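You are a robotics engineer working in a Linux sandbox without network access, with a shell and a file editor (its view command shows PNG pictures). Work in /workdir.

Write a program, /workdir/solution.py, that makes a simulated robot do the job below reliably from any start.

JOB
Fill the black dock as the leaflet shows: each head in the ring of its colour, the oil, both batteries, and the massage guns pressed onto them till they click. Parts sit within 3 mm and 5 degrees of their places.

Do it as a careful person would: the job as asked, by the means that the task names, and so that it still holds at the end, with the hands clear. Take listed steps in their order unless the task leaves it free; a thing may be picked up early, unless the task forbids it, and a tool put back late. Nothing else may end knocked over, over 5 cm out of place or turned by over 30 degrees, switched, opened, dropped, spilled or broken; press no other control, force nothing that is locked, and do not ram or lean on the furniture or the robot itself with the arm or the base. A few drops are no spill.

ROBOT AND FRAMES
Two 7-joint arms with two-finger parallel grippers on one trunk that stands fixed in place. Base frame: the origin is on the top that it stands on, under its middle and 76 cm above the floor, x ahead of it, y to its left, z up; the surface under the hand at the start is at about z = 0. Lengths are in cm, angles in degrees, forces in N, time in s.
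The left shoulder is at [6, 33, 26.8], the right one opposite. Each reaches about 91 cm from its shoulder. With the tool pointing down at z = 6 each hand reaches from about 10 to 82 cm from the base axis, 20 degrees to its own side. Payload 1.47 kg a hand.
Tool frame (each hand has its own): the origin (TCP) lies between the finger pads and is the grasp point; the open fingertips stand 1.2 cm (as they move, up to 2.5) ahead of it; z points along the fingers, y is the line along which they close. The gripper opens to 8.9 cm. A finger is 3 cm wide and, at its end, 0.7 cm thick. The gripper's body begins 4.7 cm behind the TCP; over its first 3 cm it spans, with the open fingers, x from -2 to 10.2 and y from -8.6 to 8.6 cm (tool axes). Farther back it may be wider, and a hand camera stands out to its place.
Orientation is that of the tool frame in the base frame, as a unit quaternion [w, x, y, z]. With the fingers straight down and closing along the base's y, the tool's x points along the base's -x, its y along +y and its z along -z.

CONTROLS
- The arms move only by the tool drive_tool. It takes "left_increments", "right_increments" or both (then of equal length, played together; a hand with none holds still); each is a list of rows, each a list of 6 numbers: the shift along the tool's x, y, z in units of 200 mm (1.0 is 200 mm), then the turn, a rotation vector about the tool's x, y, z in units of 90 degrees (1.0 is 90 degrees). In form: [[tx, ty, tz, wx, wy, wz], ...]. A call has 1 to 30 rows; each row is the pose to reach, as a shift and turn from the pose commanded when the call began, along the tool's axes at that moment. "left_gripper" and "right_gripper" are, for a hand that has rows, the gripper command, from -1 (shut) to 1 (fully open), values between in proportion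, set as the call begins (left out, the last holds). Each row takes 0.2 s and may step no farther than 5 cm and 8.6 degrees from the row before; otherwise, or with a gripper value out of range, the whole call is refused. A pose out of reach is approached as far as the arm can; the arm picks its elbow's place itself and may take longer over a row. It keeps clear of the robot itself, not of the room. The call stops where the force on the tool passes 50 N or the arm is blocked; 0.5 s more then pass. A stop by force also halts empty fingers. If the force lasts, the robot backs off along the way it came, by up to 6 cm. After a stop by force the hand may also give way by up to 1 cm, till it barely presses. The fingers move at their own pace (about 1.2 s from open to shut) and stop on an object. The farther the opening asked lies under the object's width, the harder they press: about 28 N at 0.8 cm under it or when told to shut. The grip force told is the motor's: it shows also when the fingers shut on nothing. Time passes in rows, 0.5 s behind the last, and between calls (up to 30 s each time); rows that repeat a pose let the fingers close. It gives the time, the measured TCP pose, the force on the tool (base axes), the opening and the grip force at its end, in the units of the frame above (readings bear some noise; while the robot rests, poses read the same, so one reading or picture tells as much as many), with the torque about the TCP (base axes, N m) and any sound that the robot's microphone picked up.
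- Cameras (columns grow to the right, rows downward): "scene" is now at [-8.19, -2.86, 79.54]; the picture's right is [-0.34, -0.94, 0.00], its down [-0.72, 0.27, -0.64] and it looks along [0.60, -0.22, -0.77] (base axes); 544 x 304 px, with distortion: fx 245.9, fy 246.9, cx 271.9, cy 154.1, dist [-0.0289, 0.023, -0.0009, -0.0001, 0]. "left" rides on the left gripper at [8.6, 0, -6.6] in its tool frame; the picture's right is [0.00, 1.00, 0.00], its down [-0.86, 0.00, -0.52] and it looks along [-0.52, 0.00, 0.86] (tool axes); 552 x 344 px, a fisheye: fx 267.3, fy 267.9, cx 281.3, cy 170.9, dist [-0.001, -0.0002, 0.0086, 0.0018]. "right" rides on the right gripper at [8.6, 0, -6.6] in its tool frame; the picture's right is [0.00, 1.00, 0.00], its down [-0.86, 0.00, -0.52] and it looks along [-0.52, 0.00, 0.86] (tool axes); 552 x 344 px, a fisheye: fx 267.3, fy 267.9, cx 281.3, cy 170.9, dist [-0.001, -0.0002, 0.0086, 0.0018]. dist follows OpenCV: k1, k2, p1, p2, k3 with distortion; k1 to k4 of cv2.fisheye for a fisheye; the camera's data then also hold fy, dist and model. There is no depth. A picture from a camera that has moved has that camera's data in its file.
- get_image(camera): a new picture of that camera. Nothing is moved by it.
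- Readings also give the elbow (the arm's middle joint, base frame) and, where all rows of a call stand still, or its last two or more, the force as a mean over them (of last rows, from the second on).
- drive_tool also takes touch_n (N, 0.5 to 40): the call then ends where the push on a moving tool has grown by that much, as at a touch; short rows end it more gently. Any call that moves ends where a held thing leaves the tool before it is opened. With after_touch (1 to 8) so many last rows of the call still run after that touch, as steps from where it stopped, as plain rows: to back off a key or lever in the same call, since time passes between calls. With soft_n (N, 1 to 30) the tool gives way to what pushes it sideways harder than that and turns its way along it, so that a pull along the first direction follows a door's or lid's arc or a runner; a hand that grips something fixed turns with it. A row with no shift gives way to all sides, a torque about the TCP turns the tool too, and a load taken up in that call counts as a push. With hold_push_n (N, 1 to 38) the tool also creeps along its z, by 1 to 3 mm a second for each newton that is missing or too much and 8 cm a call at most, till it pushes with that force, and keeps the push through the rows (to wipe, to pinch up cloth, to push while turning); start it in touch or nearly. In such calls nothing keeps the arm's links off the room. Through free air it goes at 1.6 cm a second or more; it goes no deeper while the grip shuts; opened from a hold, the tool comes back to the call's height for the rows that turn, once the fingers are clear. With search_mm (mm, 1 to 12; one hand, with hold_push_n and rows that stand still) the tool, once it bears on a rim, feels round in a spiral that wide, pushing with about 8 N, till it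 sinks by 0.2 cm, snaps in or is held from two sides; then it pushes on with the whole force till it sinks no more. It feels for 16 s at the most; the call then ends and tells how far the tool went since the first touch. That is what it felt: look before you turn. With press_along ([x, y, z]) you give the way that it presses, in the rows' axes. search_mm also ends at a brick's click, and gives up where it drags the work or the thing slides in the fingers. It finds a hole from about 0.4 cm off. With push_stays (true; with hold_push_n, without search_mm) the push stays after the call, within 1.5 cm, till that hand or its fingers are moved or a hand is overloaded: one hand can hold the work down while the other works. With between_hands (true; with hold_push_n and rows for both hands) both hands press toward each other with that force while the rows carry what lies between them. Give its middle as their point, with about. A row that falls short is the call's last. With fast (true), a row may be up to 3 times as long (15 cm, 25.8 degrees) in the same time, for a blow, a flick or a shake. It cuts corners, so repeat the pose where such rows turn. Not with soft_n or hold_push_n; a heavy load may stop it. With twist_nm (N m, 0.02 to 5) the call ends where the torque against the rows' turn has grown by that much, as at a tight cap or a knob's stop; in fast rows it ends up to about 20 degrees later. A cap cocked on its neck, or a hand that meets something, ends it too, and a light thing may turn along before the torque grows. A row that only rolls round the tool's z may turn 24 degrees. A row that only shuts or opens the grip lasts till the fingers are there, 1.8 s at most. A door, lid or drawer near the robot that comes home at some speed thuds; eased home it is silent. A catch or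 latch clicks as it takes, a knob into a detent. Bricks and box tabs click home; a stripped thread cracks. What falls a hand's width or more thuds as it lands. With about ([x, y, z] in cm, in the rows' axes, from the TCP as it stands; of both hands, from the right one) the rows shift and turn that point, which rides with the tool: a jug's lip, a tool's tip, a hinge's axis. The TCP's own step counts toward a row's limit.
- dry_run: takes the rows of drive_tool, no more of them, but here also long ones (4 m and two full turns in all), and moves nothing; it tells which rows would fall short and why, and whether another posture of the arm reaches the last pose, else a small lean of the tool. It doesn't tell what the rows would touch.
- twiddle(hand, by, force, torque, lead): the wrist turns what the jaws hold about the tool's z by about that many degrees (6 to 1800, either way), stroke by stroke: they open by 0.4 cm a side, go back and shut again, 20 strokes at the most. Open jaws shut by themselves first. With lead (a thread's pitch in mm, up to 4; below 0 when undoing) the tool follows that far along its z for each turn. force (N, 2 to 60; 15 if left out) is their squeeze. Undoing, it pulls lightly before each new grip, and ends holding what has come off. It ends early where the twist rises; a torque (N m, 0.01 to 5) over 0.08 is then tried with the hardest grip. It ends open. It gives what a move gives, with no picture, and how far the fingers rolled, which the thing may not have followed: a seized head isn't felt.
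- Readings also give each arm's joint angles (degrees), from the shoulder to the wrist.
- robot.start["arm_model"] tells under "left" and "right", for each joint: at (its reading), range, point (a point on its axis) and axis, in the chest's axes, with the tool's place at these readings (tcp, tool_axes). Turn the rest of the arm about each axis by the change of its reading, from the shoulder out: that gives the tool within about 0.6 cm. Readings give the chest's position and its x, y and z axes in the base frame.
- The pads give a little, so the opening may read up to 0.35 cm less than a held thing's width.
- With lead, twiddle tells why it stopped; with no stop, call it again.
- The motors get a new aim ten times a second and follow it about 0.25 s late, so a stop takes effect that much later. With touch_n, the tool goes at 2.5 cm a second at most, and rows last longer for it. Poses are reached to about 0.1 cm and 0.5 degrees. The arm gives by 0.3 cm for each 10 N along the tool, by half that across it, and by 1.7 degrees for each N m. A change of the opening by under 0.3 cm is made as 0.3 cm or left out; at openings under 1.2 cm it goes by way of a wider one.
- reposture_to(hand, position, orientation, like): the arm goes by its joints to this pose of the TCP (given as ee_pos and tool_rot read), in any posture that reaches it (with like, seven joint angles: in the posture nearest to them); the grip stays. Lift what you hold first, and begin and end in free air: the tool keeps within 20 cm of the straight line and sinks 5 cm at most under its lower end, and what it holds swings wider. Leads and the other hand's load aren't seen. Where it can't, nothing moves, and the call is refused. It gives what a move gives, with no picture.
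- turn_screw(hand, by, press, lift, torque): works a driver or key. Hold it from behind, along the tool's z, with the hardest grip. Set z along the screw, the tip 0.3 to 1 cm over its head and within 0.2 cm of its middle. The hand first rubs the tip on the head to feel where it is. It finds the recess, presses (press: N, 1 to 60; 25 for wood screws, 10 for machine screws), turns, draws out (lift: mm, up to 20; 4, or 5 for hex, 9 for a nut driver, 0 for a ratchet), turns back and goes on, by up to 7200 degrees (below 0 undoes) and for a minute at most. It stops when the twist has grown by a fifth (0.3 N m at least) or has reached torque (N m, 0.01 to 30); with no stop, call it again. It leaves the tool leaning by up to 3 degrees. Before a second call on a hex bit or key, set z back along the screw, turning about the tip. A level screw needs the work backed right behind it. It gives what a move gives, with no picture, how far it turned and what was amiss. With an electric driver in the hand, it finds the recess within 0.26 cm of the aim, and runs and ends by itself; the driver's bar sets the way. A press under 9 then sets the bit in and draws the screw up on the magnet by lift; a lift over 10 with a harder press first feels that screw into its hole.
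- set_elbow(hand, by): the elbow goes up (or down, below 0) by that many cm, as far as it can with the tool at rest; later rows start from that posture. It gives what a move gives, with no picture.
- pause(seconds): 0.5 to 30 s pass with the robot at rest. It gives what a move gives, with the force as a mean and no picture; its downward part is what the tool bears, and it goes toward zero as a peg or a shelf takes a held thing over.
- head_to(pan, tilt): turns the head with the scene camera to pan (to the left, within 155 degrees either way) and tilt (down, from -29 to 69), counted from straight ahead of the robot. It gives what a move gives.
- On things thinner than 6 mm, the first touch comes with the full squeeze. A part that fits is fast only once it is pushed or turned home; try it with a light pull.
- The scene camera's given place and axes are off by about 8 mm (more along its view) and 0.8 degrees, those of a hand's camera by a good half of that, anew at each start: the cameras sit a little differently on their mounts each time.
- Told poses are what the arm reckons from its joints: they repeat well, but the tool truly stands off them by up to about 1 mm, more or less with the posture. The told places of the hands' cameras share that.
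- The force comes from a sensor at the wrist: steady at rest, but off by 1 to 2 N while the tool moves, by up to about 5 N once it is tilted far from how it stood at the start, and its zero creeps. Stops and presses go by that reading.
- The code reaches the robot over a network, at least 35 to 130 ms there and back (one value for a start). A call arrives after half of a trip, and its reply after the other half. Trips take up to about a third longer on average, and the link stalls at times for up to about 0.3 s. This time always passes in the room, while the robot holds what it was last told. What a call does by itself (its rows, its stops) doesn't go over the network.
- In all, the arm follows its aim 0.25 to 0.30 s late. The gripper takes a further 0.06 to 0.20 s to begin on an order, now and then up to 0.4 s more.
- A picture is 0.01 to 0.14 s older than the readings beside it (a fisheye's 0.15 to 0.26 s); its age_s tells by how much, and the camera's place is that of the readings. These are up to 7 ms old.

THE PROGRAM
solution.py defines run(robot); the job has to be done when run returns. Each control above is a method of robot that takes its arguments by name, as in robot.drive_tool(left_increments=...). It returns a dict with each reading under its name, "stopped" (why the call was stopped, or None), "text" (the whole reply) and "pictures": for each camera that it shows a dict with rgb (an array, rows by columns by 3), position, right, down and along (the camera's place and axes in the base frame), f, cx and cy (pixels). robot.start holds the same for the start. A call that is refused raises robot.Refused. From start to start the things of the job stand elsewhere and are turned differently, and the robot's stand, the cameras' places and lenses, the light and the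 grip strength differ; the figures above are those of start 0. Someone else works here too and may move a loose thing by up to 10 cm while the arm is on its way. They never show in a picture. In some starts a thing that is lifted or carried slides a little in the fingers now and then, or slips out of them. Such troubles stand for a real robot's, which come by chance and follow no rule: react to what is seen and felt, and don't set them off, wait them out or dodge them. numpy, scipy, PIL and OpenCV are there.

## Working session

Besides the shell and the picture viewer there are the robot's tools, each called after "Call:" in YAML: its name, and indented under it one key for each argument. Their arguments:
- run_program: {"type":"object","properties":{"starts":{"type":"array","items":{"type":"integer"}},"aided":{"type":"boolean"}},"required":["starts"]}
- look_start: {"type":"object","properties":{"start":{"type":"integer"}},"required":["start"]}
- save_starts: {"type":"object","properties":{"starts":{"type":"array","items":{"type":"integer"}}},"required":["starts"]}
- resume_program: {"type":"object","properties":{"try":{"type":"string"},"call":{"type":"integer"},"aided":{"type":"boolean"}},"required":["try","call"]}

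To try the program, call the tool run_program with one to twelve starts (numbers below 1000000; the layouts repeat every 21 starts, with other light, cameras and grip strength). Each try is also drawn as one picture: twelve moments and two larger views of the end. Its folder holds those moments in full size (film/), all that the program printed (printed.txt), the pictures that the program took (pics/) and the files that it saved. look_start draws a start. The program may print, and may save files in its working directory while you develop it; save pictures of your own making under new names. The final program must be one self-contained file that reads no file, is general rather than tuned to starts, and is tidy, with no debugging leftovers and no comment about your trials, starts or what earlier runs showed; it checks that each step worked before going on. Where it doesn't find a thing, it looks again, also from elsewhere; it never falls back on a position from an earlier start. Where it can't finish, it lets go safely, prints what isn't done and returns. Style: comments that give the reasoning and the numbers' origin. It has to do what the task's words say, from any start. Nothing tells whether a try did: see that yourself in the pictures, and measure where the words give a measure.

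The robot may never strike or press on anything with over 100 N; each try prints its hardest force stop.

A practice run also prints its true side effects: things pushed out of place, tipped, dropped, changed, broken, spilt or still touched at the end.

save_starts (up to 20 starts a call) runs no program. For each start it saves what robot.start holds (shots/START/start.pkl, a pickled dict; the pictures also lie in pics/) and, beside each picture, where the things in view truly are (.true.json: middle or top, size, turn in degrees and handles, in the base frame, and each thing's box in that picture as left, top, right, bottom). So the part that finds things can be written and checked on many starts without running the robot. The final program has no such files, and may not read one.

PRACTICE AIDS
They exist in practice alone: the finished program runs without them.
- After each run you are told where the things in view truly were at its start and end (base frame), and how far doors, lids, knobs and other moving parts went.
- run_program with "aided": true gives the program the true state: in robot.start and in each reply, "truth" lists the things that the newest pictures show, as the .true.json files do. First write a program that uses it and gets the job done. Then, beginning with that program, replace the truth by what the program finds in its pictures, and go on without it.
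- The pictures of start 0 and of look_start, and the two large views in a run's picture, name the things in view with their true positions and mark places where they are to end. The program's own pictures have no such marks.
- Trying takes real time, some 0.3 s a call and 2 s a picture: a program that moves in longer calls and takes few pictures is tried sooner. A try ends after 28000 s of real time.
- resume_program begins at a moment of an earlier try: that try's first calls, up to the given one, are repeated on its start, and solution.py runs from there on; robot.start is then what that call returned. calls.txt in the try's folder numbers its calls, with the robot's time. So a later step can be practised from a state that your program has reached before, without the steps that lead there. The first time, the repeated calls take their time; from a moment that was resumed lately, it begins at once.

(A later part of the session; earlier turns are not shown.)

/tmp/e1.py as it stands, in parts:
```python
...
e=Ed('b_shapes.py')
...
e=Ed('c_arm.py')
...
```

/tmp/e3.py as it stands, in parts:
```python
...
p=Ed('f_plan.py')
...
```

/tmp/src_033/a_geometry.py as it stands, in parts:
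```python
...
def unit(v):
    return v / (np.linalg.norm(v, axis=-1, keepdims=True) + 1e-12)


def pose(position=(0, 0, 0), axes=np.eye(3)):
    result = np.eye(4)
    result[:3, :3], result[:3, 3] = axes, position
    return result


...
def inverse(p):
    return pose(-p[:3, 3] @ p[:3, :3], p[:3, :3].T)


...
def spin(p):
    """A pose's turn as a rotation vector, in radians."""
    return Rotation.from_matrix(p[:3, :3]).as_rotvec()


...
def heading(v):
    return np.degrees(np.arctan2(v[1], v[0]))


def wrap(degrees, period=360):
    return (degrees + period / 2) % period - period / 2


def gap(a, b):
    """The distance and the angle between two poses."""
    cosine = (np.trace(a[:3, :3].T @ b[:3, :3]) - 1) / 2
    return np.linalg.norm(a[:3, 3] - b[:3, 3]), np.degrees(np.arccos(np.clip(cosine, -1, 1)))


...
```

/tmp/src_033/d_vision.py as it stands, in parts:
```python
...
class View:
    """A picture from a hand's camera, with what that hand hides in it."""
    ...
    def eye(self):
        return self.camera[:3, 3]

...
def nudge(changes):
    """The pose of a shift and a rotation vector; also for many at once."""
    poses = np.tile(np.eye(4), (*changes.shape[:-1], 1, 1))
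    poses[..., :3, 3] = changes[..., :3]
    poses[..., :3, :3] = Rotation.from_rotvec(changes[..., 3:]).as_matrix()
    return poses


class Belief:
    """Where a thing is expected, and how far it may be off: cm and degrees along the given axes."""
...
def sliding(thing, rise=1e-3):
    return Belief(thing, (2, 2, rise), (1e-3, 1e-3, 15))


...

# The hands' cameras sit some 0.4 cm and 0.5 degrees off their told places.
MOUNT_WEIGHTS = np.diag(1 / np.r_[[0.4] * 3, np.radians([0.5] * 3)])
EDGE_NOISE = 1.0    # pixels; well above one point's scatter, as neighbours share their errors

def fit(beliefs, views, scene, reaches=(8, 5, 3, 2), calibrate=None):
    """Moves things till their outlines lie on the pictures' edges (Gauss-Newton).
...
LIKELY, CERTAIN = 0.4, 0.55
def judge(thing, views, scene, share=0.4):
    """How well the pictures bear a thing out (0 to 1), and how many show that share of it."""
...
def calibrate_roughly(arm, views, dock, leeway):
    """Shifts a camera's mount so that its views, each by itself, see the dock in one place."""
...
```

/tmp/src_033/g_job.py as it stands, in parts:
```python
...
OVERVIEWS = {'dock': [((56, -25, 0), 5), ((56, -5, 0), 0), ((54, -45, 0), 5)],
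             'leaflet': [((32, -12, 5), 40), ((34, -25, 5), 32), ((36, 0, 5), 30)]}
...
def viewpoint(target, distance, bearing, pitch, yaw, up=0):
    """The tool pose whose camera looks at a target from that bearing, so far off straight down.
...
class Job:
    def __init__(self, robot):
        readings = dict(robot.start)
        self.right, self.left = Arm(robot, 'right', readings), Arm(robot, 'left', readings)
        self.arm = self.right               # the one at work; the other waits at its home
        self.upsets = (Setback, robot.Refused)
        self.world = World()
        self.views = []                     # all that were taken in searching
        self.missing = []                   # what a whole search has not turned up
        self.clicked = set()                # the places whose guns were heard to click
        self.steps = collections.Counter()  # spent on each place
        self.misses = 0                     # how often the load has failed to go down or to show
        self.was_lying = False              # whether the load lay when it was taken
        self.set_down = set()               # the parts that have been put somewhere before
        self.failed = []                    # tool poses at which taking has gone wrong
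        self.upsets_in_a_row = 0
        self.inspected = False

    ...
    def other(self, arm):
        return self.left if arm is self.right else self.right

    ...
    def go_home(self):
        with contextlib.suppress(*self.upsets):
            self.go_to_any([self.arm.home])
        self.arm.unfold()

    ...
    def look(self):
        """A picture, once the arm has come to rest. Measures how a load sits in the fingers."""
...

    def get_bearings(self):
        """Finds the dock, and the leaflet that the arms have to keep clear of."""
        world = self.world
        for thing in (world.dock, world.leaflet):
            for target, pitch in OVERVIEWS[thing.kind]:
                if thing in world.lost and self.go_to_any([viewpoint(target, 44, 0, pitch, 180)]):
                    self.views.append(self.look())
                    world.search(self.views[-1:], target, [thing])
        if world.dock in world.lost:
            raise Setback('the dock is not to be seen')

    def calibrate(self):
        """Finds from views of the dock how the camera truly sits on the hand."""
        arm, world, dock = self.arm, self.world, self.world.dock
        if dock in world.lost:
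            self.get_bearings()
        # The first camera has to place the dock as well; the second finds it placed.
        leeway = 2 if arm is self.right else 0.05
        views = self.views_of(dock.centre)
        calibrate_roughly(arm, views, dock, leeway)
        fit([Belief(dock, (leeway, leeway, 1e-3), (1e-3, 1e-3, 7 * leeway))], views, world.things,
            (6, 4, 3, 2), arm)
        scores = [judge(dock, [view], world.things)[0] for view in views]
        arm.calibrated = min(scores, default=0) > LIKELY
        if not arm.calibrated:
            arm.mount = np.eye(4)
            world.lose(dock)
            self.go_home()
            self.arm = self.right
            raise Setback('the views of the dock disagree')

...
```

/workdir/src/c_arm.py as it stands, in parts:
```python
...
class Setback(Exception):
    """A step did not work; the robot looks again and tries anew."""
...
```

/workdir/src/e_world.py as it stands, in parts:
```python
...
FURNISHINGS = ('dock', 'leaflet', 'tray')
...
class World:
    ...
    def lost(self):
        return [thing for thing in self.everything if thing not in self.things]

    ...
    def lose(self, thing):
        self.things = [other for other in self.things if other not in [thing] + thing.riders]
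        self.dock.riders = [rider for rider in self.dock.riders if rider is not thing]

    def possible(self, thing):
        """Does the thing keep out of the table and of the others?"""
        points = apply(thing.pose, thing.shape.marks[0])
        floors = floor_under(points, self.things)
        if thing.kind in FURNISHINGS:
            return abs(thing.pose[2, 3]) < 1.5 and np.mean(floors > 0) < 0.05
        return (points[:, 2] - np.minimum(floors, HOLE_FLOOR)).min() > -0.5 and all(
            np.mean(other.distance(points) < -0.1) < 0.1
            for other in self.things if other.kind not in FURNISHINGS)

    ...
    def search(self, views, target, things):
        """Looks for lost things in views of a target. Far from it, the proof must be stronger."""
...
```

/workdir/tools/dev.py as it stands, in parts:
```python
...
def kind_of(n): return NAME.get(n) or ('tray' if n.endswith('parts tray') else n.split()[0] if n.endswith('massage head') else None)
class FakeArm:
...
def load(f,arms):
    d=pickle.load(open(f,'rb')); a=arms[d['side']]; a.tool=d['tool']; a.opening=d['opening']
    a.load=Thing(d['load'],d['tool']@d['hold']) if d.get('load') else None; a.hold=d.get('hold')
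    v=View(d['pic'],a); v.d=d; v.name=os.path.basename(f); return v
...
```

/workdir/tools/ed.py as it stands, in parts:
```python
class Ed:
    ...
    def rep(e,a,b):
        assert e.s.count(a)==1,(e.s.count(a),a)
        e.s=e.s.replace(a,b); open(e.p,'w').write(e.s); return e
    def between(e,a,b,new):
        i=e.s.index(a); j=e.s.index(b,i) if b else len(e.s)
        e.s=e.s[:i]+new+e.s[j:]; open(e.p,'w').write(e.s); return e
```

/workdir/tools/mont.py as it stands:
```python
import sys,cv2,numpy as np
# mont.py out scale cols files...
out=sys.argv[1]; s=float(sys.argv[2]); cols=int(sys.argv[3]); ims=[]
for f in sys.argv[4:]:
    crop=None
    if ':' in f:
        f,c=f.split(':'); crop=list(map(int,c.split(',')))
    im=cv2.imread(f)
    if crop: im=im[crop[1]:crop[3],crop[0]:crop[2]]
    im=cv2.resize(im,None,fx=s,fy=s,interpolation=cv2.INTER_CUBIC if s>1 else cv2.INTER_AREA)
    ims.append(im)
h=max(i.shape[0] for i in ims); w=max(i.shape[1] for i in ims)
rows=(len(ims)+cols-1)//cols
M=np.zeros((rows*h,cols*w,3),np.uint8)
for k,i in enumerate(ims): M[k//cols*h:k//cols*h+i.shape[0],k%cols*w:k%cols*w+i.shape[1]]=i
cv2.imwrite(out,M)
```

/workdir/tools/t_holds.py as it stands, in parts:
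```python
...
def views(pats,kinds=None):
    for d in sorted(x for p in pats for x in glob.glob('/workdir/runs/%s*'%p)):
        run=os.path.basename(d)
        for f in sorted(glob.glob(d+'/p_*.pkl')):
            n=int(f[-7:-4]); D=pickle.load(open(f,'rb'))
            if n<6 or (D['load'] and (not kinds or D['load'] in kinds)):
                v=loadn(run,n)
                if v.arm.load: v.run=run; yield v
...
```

View /workdir/v/a.png

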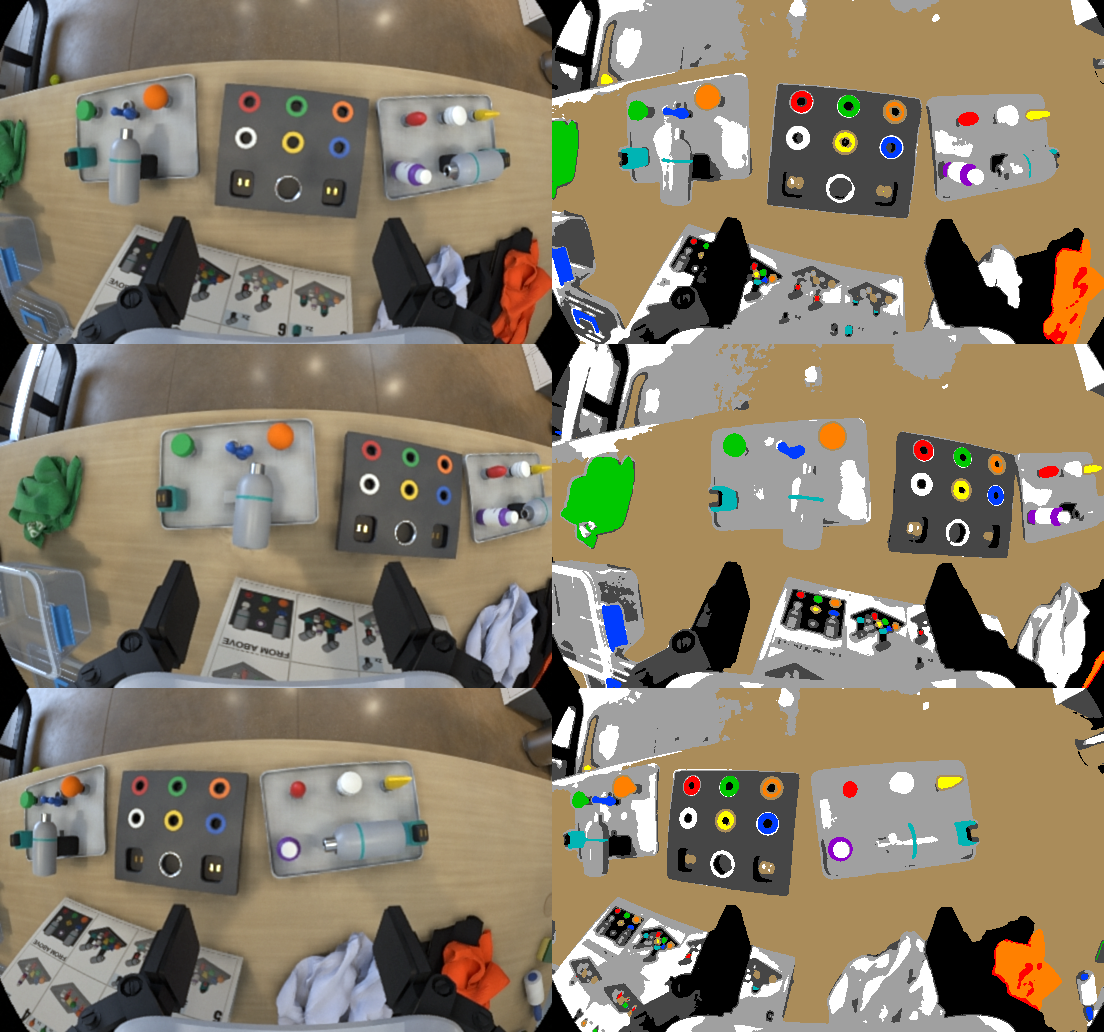

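```bash
cd /workdir; cat tools/wrap.py; cat tools/build.sh; cat > tools/t_mounts.py <<'E'
exec(open('/workdir/tools/dev.py').read())
seen={}
for d in sorted(glob.glob('/workdir/runs/0*')):
    fs=sorted(glob.glob(d+'/p_*.pkl'))
    if len(fs)<20: continue
    for f in fs[::-1][:12]:
        try: p=pickle.load(open(f,'rb'))
        except Exception: continue
        if 'mount' in p and p['side']=='right' and abs(p['mount'][:3,3]).max()>0:
            seen[d.split('start')[-1]]=np.r_[p['mount'][:3,3],np.degrees(spin(p['mount'])),p['pic']['f']]; break
A=np.array(list(seen.values())); print(len(A)); print('mean',A.mean(0)); print('sd',A.std(0)); print('min',A.min(0)); print('max',A.max(0))
print(np.sort(A[:,2]))
print([(k,round(v[2],2)) for k,v in seen.items() if abs(v[2])>1])
E
python tools/t_mounts.py
```

```text
# ======================= development only =======================
import sys, pickle, time, traceback
np.set_printoptions(precision=2, suppress=True, linewidth=200)
NAME={'massage gun dock':'dock','massage oil bottle':'oil','gun battery':'battery','massage gun':'gun','massage gun dock leaflet':'leaflet'}
def kind_of(n): return NAME.get(n) or ('tray' if n.endswith('parts tray') else n.split()[0] if n.endswith('massage head') else None)
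DEV=dict(n=0,calls=0,job=None,t0=time.time(),truth=[])
def log(*a):
    j=DEV['job']; print('[c%d t%.0f r%.0f]'%(DEV['calls'],j.arm.readings['time'] if j else 0,time.time()-DEV['t0']),*a)
def terr(t,p=None):
    p=t.pose if p is None else p
    c=[u for u in DEV['truth'] if kind_of(u['name'])==t.kind]
    if not c: return ''
    ce=apply(p,t.shape.centre); u=min(c,key=lambda u:np.linalg.norm(np.array(u['centre'])-ce))
    return 'err%s y%.0f t%.0f/%s'%((ce-u['centre']).round(2),wrap(heading(p[:3,0])-u['yaw'],t.shape.period or 1e-9),angle_between(p[:3,2],Z),u.get('tilt'))
_call=Arm.call
def call(self,control,**kw):
    if DEV['calls']>800: raise SystemError('dev cutoff')
    DEV['calls']+=1; q0=self.joints; r=_call(self,control,**kw)
    if control=='get_image': DEV['pic']=r['pictures'][self.side]; DEV['truth']=r.get('truth') or []
    if control=='set_elbow': log('   elbow',q0.round(),self.joints.round())
    if kw.get('search_mm'): log('   SEARCH',r['text'][:420].replace('\n',' '))
    if r.get('stopped') or r.get('heard'): log('  ',control,'STOP',r.get('stopped'),'HEARD',r.get('heard'),'F',self.reading('wrist_force'),'w',self.opening,self.tool[:3,3])
    return r
Arm.call=call
_View=View.__init__
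def vinit(self,picture,arm):
    _View(self,picture,arm); DEV['n']+=1; self.n=DEV['n']; w=DEV['job'].world
    pickle.dump(dict(pic=picture,truth=DEV['truth'],side=arm.side,tool=arm.tool,opening=arm.opening,joints=arm.joints,mount=arm.mount,load=arm.load.kind if arm.load else None,hold=arm.hold,
        things=[(t.kind,t.pose,t in w.dock.riders) for t in w.things],cluttered=w.cluttered,calls=DEV['calls']),open('p_%03d.pkl'%self.n,'wb'))
View.__init__=vinit
_judge=judge
def judge(thing,views,scene,*a):
    s=_judge(thing,views,scene,*a); f=sys._getframe(1).f_code.co_name
    if f=='check': DEV['chk'].append((thing,s,thing.pose))
    elif f!='trials': DEV.setdefault('j',[]).append('%.2f'%s[0])
    else: thing.best=max(getattr(thing,'best',0),s[0])
    return s
_check=World.check
def check(self,views,target):
    DEV['chk']=[]; before={t:t.pose for t in self.things}; ok=_check(self,views,target)
    log(' check',[v.n for v in views],' | '.join('%s%s %.2f/%d d%.2f a%.1f %s'%('LOST ' if t not in self.things else '',t.kind,*s,np.linalg.norm(apply(p,t.shape.centre)-apply(before[t],t.shape.centre)),gap(p,before[t])[1],terr(t,p) if np.linalg.norm((t.centre-target)[:2])<1 or t.kind=='dock' or t not in self.things or len(views)>1 else '') for t,s,p in DEV['chk'] if s[1])); return ok
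World.check=check
_search=World.search
def search(self,views,target,things):
    before=list(self.things)
    things=[t for t in things if t not in self.things]
    for t in things: t.best=0
    _search(self,views,target,things)
    log(' search',[v.n for v in views],np.round(target),'not:',' '.join('%s %.2f'%(t.kind,t.best) for t in things if t not in self.things),'hunches',np.round(self.hunches).tolist())
    for t in self.things:
        if t not in before and t in things: print('      found %s %.2f'%(t.kind,t.best),t.centre,'yaw %.0f tilt %.0f'%(heading(t.pose[:3,0]),t.tilt),terr(t),'RIDER' if t in self.dock.riders else '')
World.search=search
_mh=measure_hold
def measure_hold(view,scene):
    h=view.arm.hold; DEV['j']=[]; ok=_mh(view,scene); a=view.arm; c=a.load.shape.centre
    log(' hold',view.n,a.load.kind,DEV['j'],'d',apply(a.hold,c)-apply(h,c),'rot',np.degrees(spin(a.hold@inverse(h))).round(1),'w%.2f'%a.opening,terr(a.load)); return ok
_feel=Arm.feel
def feel(self,goal,force,**kw):
    r=_feel(self,goal,force,**kw); log(' feel left %.2f'%r,'F',self.reading('wrist_force'),'off',self.tool[:3,3]-goal[:3,3]); return r
Arm.feel=feel
def desc(t): return '%s y%.0f l%.0f'%(t[:3,3].round(1),yaw_and_lean(t)[0],lean_of(t))
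def traced(name):
    f=getattr(Job,name)
    def g(self,*a,**k):
        x=''
        if name in('take','lower'): x='%s %s c%.2f'%(a[0].part.kind,desc(a[0].tool),a[0].clearance(self.rooms(self.arm,a[0].part).others))+(' SPOT' if name=='lower' and not a[1] else '')+' q%s'%self.arm.joints.round()
        if name in('fetch','press'): x=a[0]
        DEV['j']=[]; log(name,self.arm.side[0],x); r=f(self,*a,**k)
        if name=='calibrate': log(' mount',self.arm.mount[:3,3],np.degrees(spin(self.arm.mount)),DEV['j'],terr(self.world.dock))
        return r
    setattr(Job,name,g)
for n_ in 'calibrate get_bearings survey inspect fetch take put lower press recover go_home'.split(): traced(n_)
_drive=Arm.drive
def drive(self,path,opening=None,**o):
    r=_drive(self,path,opening,**o)
    if sys._getframe(1).f_code.co_name=='press': log('   press F',self.reading('wrist_force'),self.tool[:3,3])
    return r
Arm.drive=drive
_init=Job.__init__
def init(self,robot): _init(self,robot); DEV['job']=self
Job.__init__=init
_run=run
def run(robot):
    out=sys.stdout; sys.stdout=open('log.txt','w',buffering=1); DEV.update(n=0,calls=0,t0=time.time())
    try: _run(robot)
    except Exception: traceback.print_exc(file=sys.stdout)
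    log('end'); sys.stdout.close(); sys.stdout=out
    L=open('log.txt').read().splitlines(); print('\n'.join([l[:130] for l in L if l.startswith('Looking')][:3]+L[-2:]))
cd /workdir
case "$1" in
final) cat src/[a-z]_*.py > solution.py;;
"") cat src/[a-z]_*.py tools/wrap.py > solution.py;;
*) cat src/[a-z]_*.py tools/wrap.py tools/$1.py > solution.py;;
esac
python -m py_compile solution.py && python -m pyflakes solution.py 2>/dev/null | head; wc -l solution.py
72
mean [  0.01   0.06  -0.13  -0.15  -0.03   0.1  267.3 ]
sd [0.29 0.28 0.55 0.25 0.25 0.18 0.  ]
min [ -0.71  -0.43  -1.58  -0.68  -0.55  -0.35 267.3 ]
max [  0.61   0.88   0.96   0.5    0.73   0.46 267.3 ]
[-1.58 -1.37 -1.18 -1.18 -1.15 -1.01 -0.88 -0.84 -0.8  -0.79 -0.75 -0.69 -0.61 -0.53 -0.51 -0.47 -0.47 -0.43 -0.43 -0.42 -0.42 -0.41 -0.4  -0.39 -0.38 -0.35 -0.32 -0.32 -0.31 -0.29 -0.28 -0.24 -0.23
 -0.18 -0.13 -0.12 -0.11 -0.05 -0.03  0.01  0.03  0.04  0.08  0.1   0.1   0.12  0.12  0.13  0.14  0.16  0.17  0.18  0.26  0.31  0.34  0.35  0.4   0.41  0.43  0.43  0.44  0.47  0.47  0.53  0.54  0.56
  0.62  0.64  0.66  0.78  0.95  0.96]
[('3', np.float64(-1.58)), ('56', np.float64(-1.18)), ('84', np.float64(-1.01)), ('124', np.float64(-1.15)), ('125', np.float64(-1.18)), ('161', np.float64(-1.37))]
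```

```bash
cd /workdir; nproc; ls -d runs/03[01]* runs/029* | head -30; head -24 runs/030_start*/log.txt | head -40 | cut -c1-230; ls shots | wc -l
```

```text
2
runs/029_start106
runs/030_start125
runs/030_start128
runs/030_start130
runs/030_start137
runs/030_start139
runs/030_start140
runs/030_start142
runs/030_start145
runs/031_start100
runs/031_start106
runs/031_start148
runs/031_start155
runs/031_start161
runs/031_start166
runs/031_start173
runs/031_start180
==> runs/030_start125/log.txt <==
[c4 t11 r7] calibrate r 
[c4 t11 r7] get_bearings r 
[c7 t15 r12]  search [1] [ 56 -25   0] not:  hunches []
      found dock 0.80 [ 59.67 -20.26   1.42] yaw -80 tilt 0 err[-0.33  0.54  0.02] y1 t0/0 
[c10 t20 r17]  search [2] [ 32 -12   5] not:  hunches []
      found leaflet 0.89 [24.42 -8.5  13.25] yaw 85 tilt 0 err[ 1.22  0.4  -0.05] y-0 t0/0 
[c11 t22 r18]    elbow [-1. 12. 28. 85. -2. 92. 27.] [-1. 12. 28. 85. -2. 92. 27.]
[c20 t41 r33]  mount [ 0.44 -0.38 -1.18] [-0.25  0.17  0.06] ['0.78', '0.85', '0.80', '0.78', '0.83', '0.82'] err[-0.04 -0.04  0.02] y0 t0/0
[c21 t43 r34]    elbow [ -9.  20.  32.  96.  -8.  65. -69.] [ -9.  20.  32.  96.  -8.  65. -69.]
[c21 t43 r34] survey r 
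[c22 t44 r34]    elbow [ -9.  20.  32.  96.  -8.  65. -69.] [ -9.  20.  32.  96.  -8.  65. -69.]
[c32 t69 r112]  search [6, 7, 8] [ 60 -50   3] not: battery 0.28 gun 0.38 ball 0.55 flat 0.58 fork 0.22 tray 0.21 hunches []
      found oil 0.54 [ 58.25 -39.04   5.38] yaw 13 tilt 0 err[-0.05 -0.04 -0.02] y-0 t0/0 
      found battery 0.55 [ 57.85 -60.04   4.01] yaw 89 tilt 0 err[-0.05 -0.04 -0.09] y-0 t0/0 
      found gun 0.75 [ 58.05 -49.62   5.95] yaw 179 tilt 0 err[-0.05 -0.12 -0.05] y-0 t0/0 
      found bullet 0.82 [ 66.92 -41.77   3.81] yaw 17 tilt 0 err[0.02 0.03 0.01] y0 t0/0 
      found wedge 0.60 [ 66.62 -57.77   3.59] yaw 89 tilt 0 err[ 0.02  0.03 -0.01] y0 t0/0 
      found cushion 0.75 [ 66.77 -49.8    3.45] yaw 21 tilt 0 err[-0.03  0.   -0.05] y0 t0/0 
      found tray 0.78 [ 62.06 -49.77   0.95] yaw 89 tilt 0 err[-0.04 -0.07 -0.05] y-0 t0/0 
[c32 t69 r113]  check [6, 7, 8] oil 0.70/2 d0.02 a0.4 err[-0.04 -0.05 -0.03] y0 t0/0 | battery 0.69/3 d0.00 a0.1 err[-0.05 -0.04 -0.09] y0 t0/0 | gun 0.75/3 d0.01 a0.1 err[-0.05 -0.12 -0.05] y-0 t0/0 | bullet 0.76/3 d0.04 a0.6 err
[c41 t108 r157]  search [9, 10, 11] [60  4  3] not:  hunches []
      found battery 0.49 [58.   19.24  4.01] yaw 90 tilt 0 err[-0.1   0.04 -0.09] y-0 t0/0 
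      found gun 0.77 [57.93  8.77  5.95] yaw -0 tilt 0 err[-0.07  0.07 -0.05] y-0 t0/0 
      found ball 0.89 [66.57  0.75  3.84] yaw 6 tilt 0 err[-0.03 -0.05 -0.06] y-0 t0/0 

==> runs/030_start128/log.txt <==
[c4 t10 r6] calibrate r 
[c4 t10 r6] get_bearings r 
[c7 t14 r13]  search [1] [ 56 -25   0] not:  hunches []
      found dock 0.86 [ 58.88 -20.37   1.42] yaw 86 tilt 0 err[-0.22 -0.07  0.02] y-0 t0/0 
[c10 t19 r18]  search [2] [ 32 -12   5] not:  hunches []
      found leaflet 0.90 [ 27.02 -14.7   13.25] yaw 88 tilt 0 err[ 1.82 -0.2  -0.05] y-0 t0/0 
[c11 t21 r19]    elbow [-6. 12. 35. 85. -3. 92. 28.] [-6. 12. 35. 85. -3. 92. 28.]
[c18 t34 r29]    elbow [-16.  -2.  29. 128.   2.  31.  -2.] [-16.  -2.  29. 128.   2.  31.  -2.]
[c21 t40 r34]  mount [-0.25 -0.3  -0.03] [-0.22  0.1   0.33] ['0.84', '0.90', '0.83', '0.84', '0.91', '0.83'] err[-0.05  0.06  0.02] y-0 t0/0
[c22 t42 r35]    elbow [-14.  20.  38.  98.  -9.  65. -68.] [ 16.  16.   2.  98.   4.  65. -77.]
[c22 t42 r35] survey r 
[c27 t54 r43]    elbow [  8.  24. -34.  93.  10.  65.  69.] [ -9.  21. -14.  94.   1.  65.  75.]
[c33 t66 r115]  search [6, 7, 8] [ 60 -50   3] not: battery 0.36 battery 0.36 gun 0.15 ball 0.32 flat 0.00 fork 0.00 tray 0.20 hunches []
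21
```

```bash
cd /workdir; cat > tools/t_cal.py <<'E'
"""Replays the first views of stored runs with another camera mount. usage: t_cal.py along across turn [part of]"""
exec(open('/workdir/tools/dev.py').read())
along,across,turned=map(float,sys.argv[1:4]); part,of=map(int,sys.argv[4:6]) if len(sys.argv)>4 else (0,1)
rng=np.random.default_rng(part+1)
runs={}
for d in sorted(glob.glob('/workdir/runs/0[23]*')):
    if os.path.exists(d+'/p_008.pkl') and os.path.exists(d+'/log.txt'):
        L=open(d+'/log.txt').read()
        if 'search [1] [ 56 -25' in L and 'search [2] [ 32 -12' in L and 'search [6, 7, 8] [ 60 -50' in L: runs[d.split('start')[-1]]=d
runs=list(runs.values())[::-1][part::of][:int(os.environ.get('N',20))]
class R:
    start={}; Refused=KeyError
out=[]
for d in runs:
    P=[pickle.load(open(d+'/p_%03d.pkl'%n,'rb')) for n in range(1,7)]
    M=P[5]['mount']
    if along<0: M2=M
    else:
        a=rng.uniform(0,7); M2=nudge(np.r_[across*np.cos(a),across*np.sin(a),along*rng.choice([-1,1]),np.radians(turned)*unit(rng.normal(size=3))])
    job=Job(R); arm=job.right; fake=FakeArm('right')
    def view(p):
        pic=dict(p['pic']); told=pose(pic['position'],np.array([pic[k] for k in('right','down','along')]).T)@M@inverse(M2)
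        pic.update(position=told[:3,3],right=told[:3,0],down=told[:3,1],along=told[:3,2])
        x,y,z,w=Rotation.from_matrix(p['tool'][:3,:3]).as_quat()
        arm.readings.update(right_tool_rot=(w,x,y,z),right_ee_pos=p['tool'][:3,3],right_width=p['opening'])
        return View(pic,arm)
    def go_to_any(goals,lowest=0):
        job.at=next((p for p in P[:2] if any(gap(p['tool'],g)[0]<1 for g in goals)),None); return job.at is not None
    job.go_to_any=go_to_any; job.look=lambda: view(job.at); job.go_home=lambda: None
    def views_of(t):
        vs=[view(p) for p in P[2:5]]; job.views+=vs; return vs
    job.views_of=views_of
    T={kind_of(t['name']):t for p in P for t in p['truth']}
    try: job.calibrate(); msg=''
    except Setback as e: msg=str(e)
    w=job.world; e=inverse(M2)@arm.mount
    le=w.leaflet.centre-T['leaflet']['centre'] if 'leaflet' in T and w.leaflet in w.things else np.full(3,np.nan)
    ly=wrap(heading(w.leaflet.pose[:3,0])-T['leaflet']['yaw']) if np.isfinite(le[0]) else np.nan
    le=le@w.leaflet.pose[:3,:3]
    out.append([np.linalg.norm(e[:3,3]),gap(e,np.eye(4))[1],*le[:2],ly,bool(msg),w.leaflet not in w.things])
    if msg or out[-1][0]>0.15 or out[-1][-1] or os.environ.get('V'): print(d[-13:],M2[:3,3],'mount err',np.array(out[-1][:2]),'leaflet',le[:2],round(ly,1),w.leaflet in w.things,msg)
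A=np.array(out); print(len(A),'runs; failed',A[:,5].sum(),'no leaflet',A[:,6].sum(),'mount err max',A[A[:,5]==0,:2].max(0,initial=0),'leaflet mean',np.nanmean(A[:,2:5],0),'sd',np.nanstd(A[:,2:5],0),'range',np.nanmin(A[:,2:5],0),np.nanmax(A[:,2:5],0))
E
export OMP_NUM_THREADS=1 OPENBLAS_NUM_THREADS=1
(N=30 timeout 550 python tools/t_cal.py -1 0 0 > /tmp/c0.txt 2>&1 &  N=16 timeout 550 python tools/t_cal.py 2.0 0.8 0.8 > /tmp/c1.txt 2>&1; wait); cat /tmp/c0.txt /tmp/c1.txt
```

```text
30 runs; failed 0.0 no leaflet 0.0 mount err max [0. 0.] leaflet mean [-0.34 -1.7  -0.11] sd [0.55 0.57 0.53] range [-1.66 -2.5  -1.05] [ 0.78 -0.18  1.03]
/031_start180 [-0.72 -0.34  2.  ] mount err [2.15 0.8 ] leaflet [-1.96 -2.22] -0.1 True the dock is not to be seen
/031_start173 [-0.79  0.14  2.  ] mount err [2.15 0.8 ] leaflet [ 0.11 -3.61] 0.2 True the dock is not to be seen
/031_start166 [0.79 0.15 2.  ] mount err [2.15 0.8 ] leaflet [-0.76 -2.17] -0.4 True the dock is not to be seen
/031_start161 [-0.42  0.68  2.  ] mount err [2.15 0.8 ] leaflet [-0.82 -2.32] -1.4 True the dock is not to be seen
/031_start155 [0.12 0.79 2.  ] mount err [2.15 0.8 ] leaflet [-0.68 -2.96] 1.4 True the dock is not to be seen
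/031_start148 [ 0.67  0.44 -2.  ] mount err [2.15 0.8 ] leaflet [-6.89 -2.52] -0.9 True the dock is not to be seen
/030_start145 [-0.29  0.75  2.  ] mount err [2.15 0.8 ] leaflet [-0.33 -2.75] -1.4 True the dock is not to be seen
/030_start142 [ 0.53 -0.6  -2.  ] mount err [2.15 0.8 ] leaflet [0.74 0.17] -0.0 True the dock is not to be seen
/030_start140 [-0.68 -0.42  2.  ] mount err [2.15 0.8 ] leaflet [-1.04 -1.89] -2.0 True the dock is not to be seen
/030_start139 [-0.43 -0.68 -2.  ] mount err [2.15 0.8 ] leaflet [-1.4  -0.51] -0.1 True the dock is not to be seen
/030_start137 [-0.73 -0.34  2.  ] mount err [2.15 0.8 ] leaflet [-10.37  -1.8 ] 1.5 True the dock is not to be seen
/030_start130 [ 0.57 -0.56  2.  ] mount err [2.15 0.8 ] leaflet [ 0.36 -2.29] -0.8 True the dock is not to be seen
/030_start128 [ 0.67  0.43 -2.  ] mount err [2.15 0.8 ] leaflet [ 0.61 -0.72] -1.3 True the dock is not to be seen
/030_start125 [-0.27  0.75  2.  ] mount err [2.15 0.8 ] leaflet [ 0.16 -3.87] -1.2 True the dock is not to be seen
s/028_start98 [ 0.73 -0.34  2.  ] mount err [2.15 0.8 ] leaflet [ 0.25 -2.45] 0.3 True the dock is not to be seen
s/028_start97 [ 0.72  0.36 -2.  ] mount err [2.15 0.8 ] leaflet [ 1.43 -0.69] -1.2 True the dock is not to be seen
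16 runs; failed 16.0 no leaflet 0.0 mount err max [0. 0.] leaflet mean [-1.29 -2.04 -0.46] sd [2.96 1.08 0.98] range [-10.37  -3.87  -2.03] [1.43 0.17 1.54]
```

```bash
cd /workdir; python - <<'E'
exec(open('/workdir/tools/ed.py').read())
e=Ed('d_vision.py')
e.rep("""# The hands' cameras sit some 0.4 cm and 0.5 degrees off their told places.
MOUNT_WEIGHTS = np.diag(1 / np.r_[[0.4] * 3, np.radians([0.5] * 3)])
""","""# The hands' cameras sit some 0.4 cm and 0.5 degrees off their told places, more along their view.
MOUNT_WEIGHTS = np.diag(1 / np.r_[0.4, 0.4, 0.8, np.radians([0.5] * 3)])
""")
e=Ed('e_world.py')
e.rep("""        if thing.kind in FURNISHINGS:
            return abs(thing.pose[2, 3]) < 1.5 and np.mean(floors > 0) < 0.05
""","""        if thing.kind in FURNISHINGS:
            # The dock is sought before the camera is calibrated, so its height tells nothing yet.
            return (thing is self.dock or abs(thing.pose[2, 3]) < 1.5) and np.mean(floors > 0) < 0.05
""")
e=Ed('g_job.py')
e.between("    def get_bearings(self):","    def calibrate(self):",'''    def find_from_above(self, thing):
        """Goes through a thing's overviews till it is found. Returns the view that showed it."""
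        for distance, (target, pitch) in itertools.product((44, 39), OVERVIEWS[thing.kind]):
            if self.go_to_any([viewpoint(target, distance, 0, pitch, 180)]):
                self.views.append(self.look())
                self.world.search(self.views[-1:], target, [thing])
                if thing in self.world.things:
                    return self.views[-1]
        return None

    def get_bearings(self):
        """Finds the dock, and the leaflet that the arms have to keep clear of."""
        world = self.world
        view = self.find_from_above(world.dock)
        if not view:
            raise Setback('the dock is not to be seen')
        calibrate_roughly(self.arm, [view], world.dock, 2)
        if world.leaflet in world.lost:
            self.find_from_above(world.leaflet)

''')
E
sed -n '/def between/,/^$/p' tools/ed.py; sed -n '/def find_from_above/,/def lost/p' src/g_job.py
export OMP_NUM_THREADS=1 OPENBLAS_NUM_THREADS=1
(N=24 timeout 550 python tools/t_cal.py 3.0 1.2 1.2 > /tmp/c0.txt 2>&1 &  N=24 timeout 550 python tools/t_cal.py 2.0 0.8 0.8 > /tmp/c1.txt 2>&1; wait); cat /tmp/c0.txt /tmp/c1.txt
```

```text
    def between(e,a,b,new):
        i=e.s.index(a); j=e.s.index(b,i) if b else len(e.s)
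        e.s=e.s[:i]+new+e.s[j:]; open(e.p,'w').write(e.s); return e
    def find_from_above(self, thing):
        """Goes through a thing's overviews till it is found. Returns the view that showed it."""
        for distance, (target, pitch) in itertools.product((44, 39), OVERVIEWS[thing.kind]):
            if self.go_to_any([viewpoint(target, distance, 0, pitch, 180)]):
                self.views.append(self.look())
                self.world.search(self.views[-1:], target, [thing])
                if thing in self.world.things:
                    return self.views[-1]
        return None

    def get_bearings(self):
        """Finds the dock, and the leaflet that the arms have to keep clear of."""
        world = self.world
        view = self.find_from_above(world.dock)
        if not view:
            raise Setback('the dock is not to be seen')
        calibrate_roughly(self.arm, [view], world.dock, 2)
        if world.leaflet in world.lost:
            self.find_from_above(world.leaflet)

    def calibrate(self):
        """Finds from views of the dock how the camera truly sits on the hand."""
        arm, world, dock = self.arm, self.world, self.world.dock
        if dock in world.lost:
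            self.get_bearings()
        # The first camera has to place the dock as well; the second finds it placed.
        leeway = 2 if arm is self.right else 0.05
        views = self.views_of(dock.centre)
        calibrate_roughly(arm, views, dock, leeway)
        fit([Belief(dock, (leeway, leeway, 1e-3), (1e-3, 1e-3, 7 * leeway))], views, world.things,
            (6, 4, 3, 2), arm)
        scores = [judge(dock, [view], world.things)[0] for view in views]
        arm.calibrated = min(scores, default=0) > LIKELY
        if not arm.calibrated:
            arm.mount = np.eye(4)
            world.lose(dock)
            self.go_home()
            self.arm = self.right
            raise Setback('the views of the dock disagree')

    @property
    def lost(self):
/031_start155 [0.18 1.19 3.  ] mount err [0.18 0.9 ] leaflet [-0.55 -2.57] 1.9 True 
/030_start145 [-0.43  1.12  3.  ] mount err [0.16 0.81] leaflet [ 0.8  -2.92] -1.7 True 
/030_start140 [-1.02 -0.64  3.  ] mount err [0.24 1.12] leaflet [-1.22 -0.75] -2.5 True 
/030_start139 [-0.64 -1.02 -3.  ] mount err [3.23 1.2 ] leaflet [-1.93 -1.26] -0.0 True the views of the dock disagree
/030_start125 [-0.41  1.13  3.  ] mount err [0.2  1.05] leaflet [-0.68 -2.47] -1.7 True 
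s/028_start90 [-1.18  0.22  3.  ] mount err [0.22 0.97] leaflet [-0.16 -2.08] -0.0 True 
s/028_start86 [ 1.06 -0.57  3.  ] mount err [0.27 1.22] leaflet [ 0.57 -2.  ] 0.6 True 
/028_start124 [ 0.74 -0.94  3.  ] mount err [0.15 0.63] leaflet [ 1.25 -1.98] 0.3 True 
/031_start106 [0.38 1.14 3.  ] mount err [0.16 0.74] leaflet [-0.56 -2.8 ] 1.3 True 
24 runs; failed 1.0 no leaflet 0.0 mount err max [0.27 1.22] leaflet mean [-0.46 -1.83 -0.19] sd [2.02 0.98 1.24] range [-8.81 -3.12 -2.49] [2.31 0.79 1.99]
/030_start140 [-0.68 -0.42  2.  ] mount err [0.17 0.78] leaflet [-0.93 -0.89] -2.0 True 
s/028_start90 [-0.79  0.15  2.  ] mount err [0.16 0.71] leaflet [-0.08 -2.01] 0.2 True 
s/028_start86 [ 0.7  -0.38  2.  ] mount err [0.18 0.84] leaflet [ 0.39 -2.06] 0.2 True 
24 runs; failed 0.0 no leaflet 0.0 mount err max [0.18 0.84] leaflet mean [ 0.03 -1.74 -0.2 ] sd [0.94 0.7  0.96] range [-1.28 -2.9  -2.01] [3.18 0.11 1.64]
```

```bash
cd /workdir; python - <<'E'
exec(open('/workdir/tools/ed.py').read())
e=Ed('e_world.py')
e.rep("""            # The dock is sought before the camera is calibrated, so its height tells nothing yet.
            return (thing is self.dock or abs(thing.pose[2, 3]) < 1.5) and np.mean(floors > 0) < 0.05
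""","""            # The dock is sought before the camera is calibrated, which may put it 3 cm too high or low.
            most_rise = 4 if thing is self.dock else 1.5
            return abs(thing.pose[2, 3]) < most_rise and np.mean(floors > 0) < 0.05
""")
e.rep("""            # The dock is sought before the camera is calibrated, which may put it 3 cm too high or low.
""","""            # The dock is sought before the camera is calibrated, and may seem 3 cm too high or low.
""")
e=Ed('g_job.py')
e.between("    def get_bearings(self):","    @property\n    def lost(self):",'''    def get_bearings(self):
        """Finds the dock, and the leaflet that the arms have to keep clear of."""
        world = self.world
        view = self.find_from_above(world.dock)
        if not view:
            raise Setback('the dock is not to be seen')
        calibrate_roughly(self.arm, [view], world.dock, 2)
        if world.leaflet in world.lost:
            self.leaflet_view = self.find_from_above(world.leaflet)

    def calibrate(self):
        """Finds from views of the dock how the camera truly sits on the hand."""
        arm, world, dock = self.arm, self.world, self.world.dock
        # The first camera has to place the dock as well; as a rule, the second finds it placed.
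        leeway = 0.05 if self.other(arm).calibrated and dock in world.things else 2
        if dock in world.lost:
            self.get_bearings()
        views = self.views_of(dock.centre)
        calibrate_roughly(arm, views, dock, leeway)
        fit([Belief(dock, (leeway, leeway, 1e-3), (1e-3, 1e-3, 7 * leeway))], views, world.things,
            REACHES, arm)
        scores = [judge(dock, [view], world.things)[0] for view in views]
        arm.calibrated = min(scores, default=0) > LIKELY
        if not arm.calibrated:
            arm.mount = np.eye(4)
            world.lose(dock)
            self.go_home()
            self.arm = self.right
            raise Setback('the views of the dock disagree')
        if self.leaflet_view and MODE=='A':
            world.lose(world.leaflet)
            world.search([self.leaflet_view], world.leaflet.centre, [world.leaflet])
        if self.leaflet_view and MODE=='B':
            fit([sliding(world.leaflet)], [self.leaflet_view], world.things)
        if self.leaflet_view and MODE=='C':
            fit([sliding(world.leaflet)], self.views, world.things)

''')
e.rep("""        self.missing = []                   # what""","""        self.leaflet_view = None
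        self.missing = []                   # what""")
E
sed -i "s/^rng=np.random.default_rng(part+1)/rng=np.random.default_rng(part+1); MODE=os.environ.get('MODE'); REACHES=eval(os.environ.get('REACHES','(6,4,3,2)'))/" tools/t_cal.py
export OMP_NUM_THREADS=1 OPENBLAS_NUM_THREADS=1
( (N=24 MODE=A REACHES=8,6,4,3,3,2,2,2 timeout 280 python tools/t_cal.py 3.0 1.2 1.2; N=24 MODE=A timeout 280 python tools/t_cal.py -1 0 0 ) > /tmp/c0.txt 2>&1 &  (N=24 MODE=B timeout 280 python tools/t_cal.py -1 0 0;  N=24 MODE=C timeout 280 python tools/t_cal.py -1 0 0) > /tmp/c1.txt 2>&1; wait); cat /tmp/c0.txt /tmp/c1.txt
```

```text
/031_start155 [0.18 1.19 3.  ] mount err [0.18 0.9 ] leaflet [-0.73 -1.12] 1.5 True 
/030_start145 [-0.43  1.12  3.  ] mount err [0.16 0.81] leaflet [ 0.33 -1.88] -1.8 True 
/030_start140 [-1.02 -0.64  3.  ] mount err [0.24 1.12] leaflet [-0.13 -1.26] -2.3 True 
/030_start139 [-0.64 -1.02 -3.  ] mount err [3.23 1.2 ] leaflet [-1.93 -1.26] -0.0 True the views of the dock disagree
/030_start125 [-0.41  1.13  3.  ] mount err [0.2  1.05] leaflet [-0.58 -1.16] -1.5 True 
s/028_start90 [-1.18  0.22  3.  ] mount err [0.22 0.97] leaflet [ 0.19 -1.87] -0.4 True 
s/028_start86 [ 1.06 -0.57  3.  ] mount err [0.27 1.21] leaflet [-0.14 -2.16] 0.7 True 
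/028_start124 [ 0.74 -0.94  3.  ] mount err [0.15 0.63] leaflet [-0.18 -2.13] 0.5 True 
/031_start106 [0.38 1.14 3.  ] mount err [0.16 0.74] leaflet [-0.8  -1.21] 0.8 True 
24 runs; failed 1.0 no leaflet 0.0 mount err max [0.27 1.21] leaflet mean [-0.36 -1.61 -0.25] sd [0.54 0.41 0.99] range [-1.93 -2.16 -2.34] [ 0.33 -1.04  1.51]
24 runs; failed 0.0 no leaflet 0.0 mount err max [0.   0.01] leaflet mean [-0.3  -1.59 -0.21] sd [0.39 0.39 0.55] range [-1.04 -2.1  -1.04] [ 0.17 -1.13  0.96]
24 runs; failed 0.0 no leaflet 0.0 mount err max [0.   0.01] leaflet mean [-0.19 -1.64 -0.22] sd [0.38 0.08 0.55] range [-1.2  -1.78 -1.05] [ 0.38 -1.46  0.96]
24 runs; failed 0.0 no leaflet 0.0 mount err max [0.   0.01] leaflet mean [-0.1  -1.58 -0.22] sd [0.2  0.09 0.5 ] range [-0.51 -1.74 -0.93] [ 0.23 -1.39  0.84]
```

```bash
cd /workdir; python - <<'E'
exec(open('/workdir/tools/ed.py').read())
e=Ed('g_job.py')
e.between("        if self.leaflet_view and MODE=='A':","    @property\n    def lost(self):",'''        if first and world.leaflet in world.things:     # it was found before the errors were known
            fit([sliding(world.leaflet)], self.views, world.things)

''')
e.rep("        self.leaflet_view = None\n","")
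e.rep("self.leaflet_view = self.find_from_above(world.leaflet)","self.find_from_above(world.leaflet)")
e.rep("REACHES, arm)","(6, 4, 3, 2), arm)")
e.rep("""        leeway = 0.05 if self.other(arm).calibrated and dock in world.things else 2
""","""        first = not self.other(arm).calibrated
        leeway = 2 if first or dock in world.lost else 0.05
""")
E
export OMP_NUM_THREADS=1 OPENBLAS_NUM_THREADS=1
( (N=40 timeout 560 python tools/t_cal.py 2.0 0.8 0.8 0 2; N=40 timeout 280 python tools/t_cal.py 0 0.9 0.8 0 2) > /tmp/c0.txt 2>&1 &  (N=40 timeout 560 python tools/t_cal.py 2.0 0.8 0.8 1 2; N=40 timeout 280 python tools/t_cal.py 2.5 0.3 0.3 1 2) > /tmp/c1.txt 2>&1; wait); cat /tmp/c0.txt /tmp/c1.txt
```

```text
s/028_start90 [-0.68 -0.42  2.  ] mount err [0.16 0.86] leaflet [ 0.36 -1.5 ] -0.2 True 
s/027_start87 [-0.27  0.75  2.  ] mount err [0.17 0.81] leaflet [ 0.48 -1.78] -1.3 True 
s/020_start36 [-0.67  0.44 -2.  ] mount err [0.16 0.68] leaflet [ 0.46 -1.9 ] -1.2 True 
29 runs; failed 0.0 no leaflet 0.0 mount err max [0.17 0.86] leaflet mean [-0.04 -1.54 -0.15] sd [0.32 0.19 0.78] range [-0.57 -1.9  -1.32] [ 0.48 -0.79  2.57]
s/028_start90 [-0.76 -0.48  0.  ] mount err [0.17 0.87] leaflet [ 0.36 -1.51] -0.2 True 
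s/027_start87 [-0.31  0.85  0.  ] mount err [0.17 0.82] leaflet [ 0.48 -1.78] -1.3 True 
s/020_start36 [-0.75  0.5  -0.  ] mount err [0.16 0.7 ] leaflet [ 0.47 -1.91] -1.2 True 
29 runs; failed 0.0 no leaflet 0.0 mount err max [0.17 0.87] leaflet mean [-0.03 -1.57 -0.26] sd [0.31 0.12 0.59] range [-0.56 -1.91 -1.32] [ 0.48 -1.34  1.1 ]
/030_start142 [-0.79  0.14  2.  ] mount err [0.17 0.75] leaflet [ 0.49 -1.85] -0.7 True 
29 runs; failed 0.0 no leaflet 0.0 mount err max [0.17 0.75] leaflet mean [-0.05 -1.56 -0.08] sd [0.22 0.25 0.88] range [-0.51 -2.08 -1.17] [ 0.49 -0.49  3.7 ]
29 runs; failed 0.0 no leaflet 0.0 mount err max [0.08 0.4 ] leaflet mean [ 0.01 -1.6  -0.22] sd [2.47 0.15 0.46] range [-7.19 -2.07 -0.96] [10.79 -1.4   0.52]
```

```bash
cd /workdir; export OMP_NUM_THREADS=1 OPENBLAS_NUM_THREADS=1; sed -i 's/if msg or out\[-1\]\[0\]>0.15 or/if msg or abs(le[0])>1 or out[-1][0]>0.3 or/' tools/t_cal.py
cat >> tools/t_cal.py <<'E'
E
sed -i 's/^    if msg or abs/    if abs(le[0])>2: pickle.dump((w.leaflet.pose,job.views,T["leaflet"]),open("\/tmp\/leaf_%s.pkl"%d[-3:].strip("t"),"wb")) if 0 else tile([overlay(v,[w.leaflet],1) for v in job.views[:2]]+[PAL[job.views[1].labels]],3,"\/workdir\/v\/leaf_%s.png"%d[-3:].strip("t"))\n    if msg or abs/' tools/t_cal.py
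(N=40 timeout 280 python tools/t_cal.py 2.5 0.3 0.3 1 2 > /tmp/c0.txt 2>&1 & N=40 timeout 280 python tools/t_cal.py 2.5 0.3 0.3 0 2 > /tmp/c1.txt 2>&1; wait); cat /tmp/c0.txt /tmp/c1.txt; ls v/leaf_*
```

```text
s/027_start91 [ 0.06 -0.29  2.5 ] mount err [0.07 0.37] leaflet [-7.19 -1.63] 0.2 True 
s/022_start70 [ 0.26 -0.14  2.5 ] mount err [0.08 0.4 ] leaflet [-2.8  -1.55] -0.8 True 
s/021_start24 [ 0.29 -0.06 -2.5 ] mount err [0.   0.01] leaflet [10.79 -1.46] -0.3 True 
29 runs; failed 0.0 no leaflet 0.0 mount err max [0.08 0.4 ] leaflet mean [ 0.01 -1.6  -0.22] sd [2.47 0.15 0.46] range [-7.19 -2.07 -0.96] [10.79 -1.4   0.52]
29 runs; failed 0.0 no leaflet 0.0 mount err max [0.1  0.45] leaflet mean [-0.05 -1.57 -0.24] sd [0.22 0.1  0.51] range [-0.55 -1.8  -1.  ] [ 0.35 -1.37  0.97]
v/leaf_24.png
v/leaf_70.png
v/leaf_91.png
```

```bash
cd /workdir; python tools/mont.py v/a.png 0.8 1 v/leaf_24.png v/leaf_70.png v/leaf_91.png
```

```text
(no output)
```

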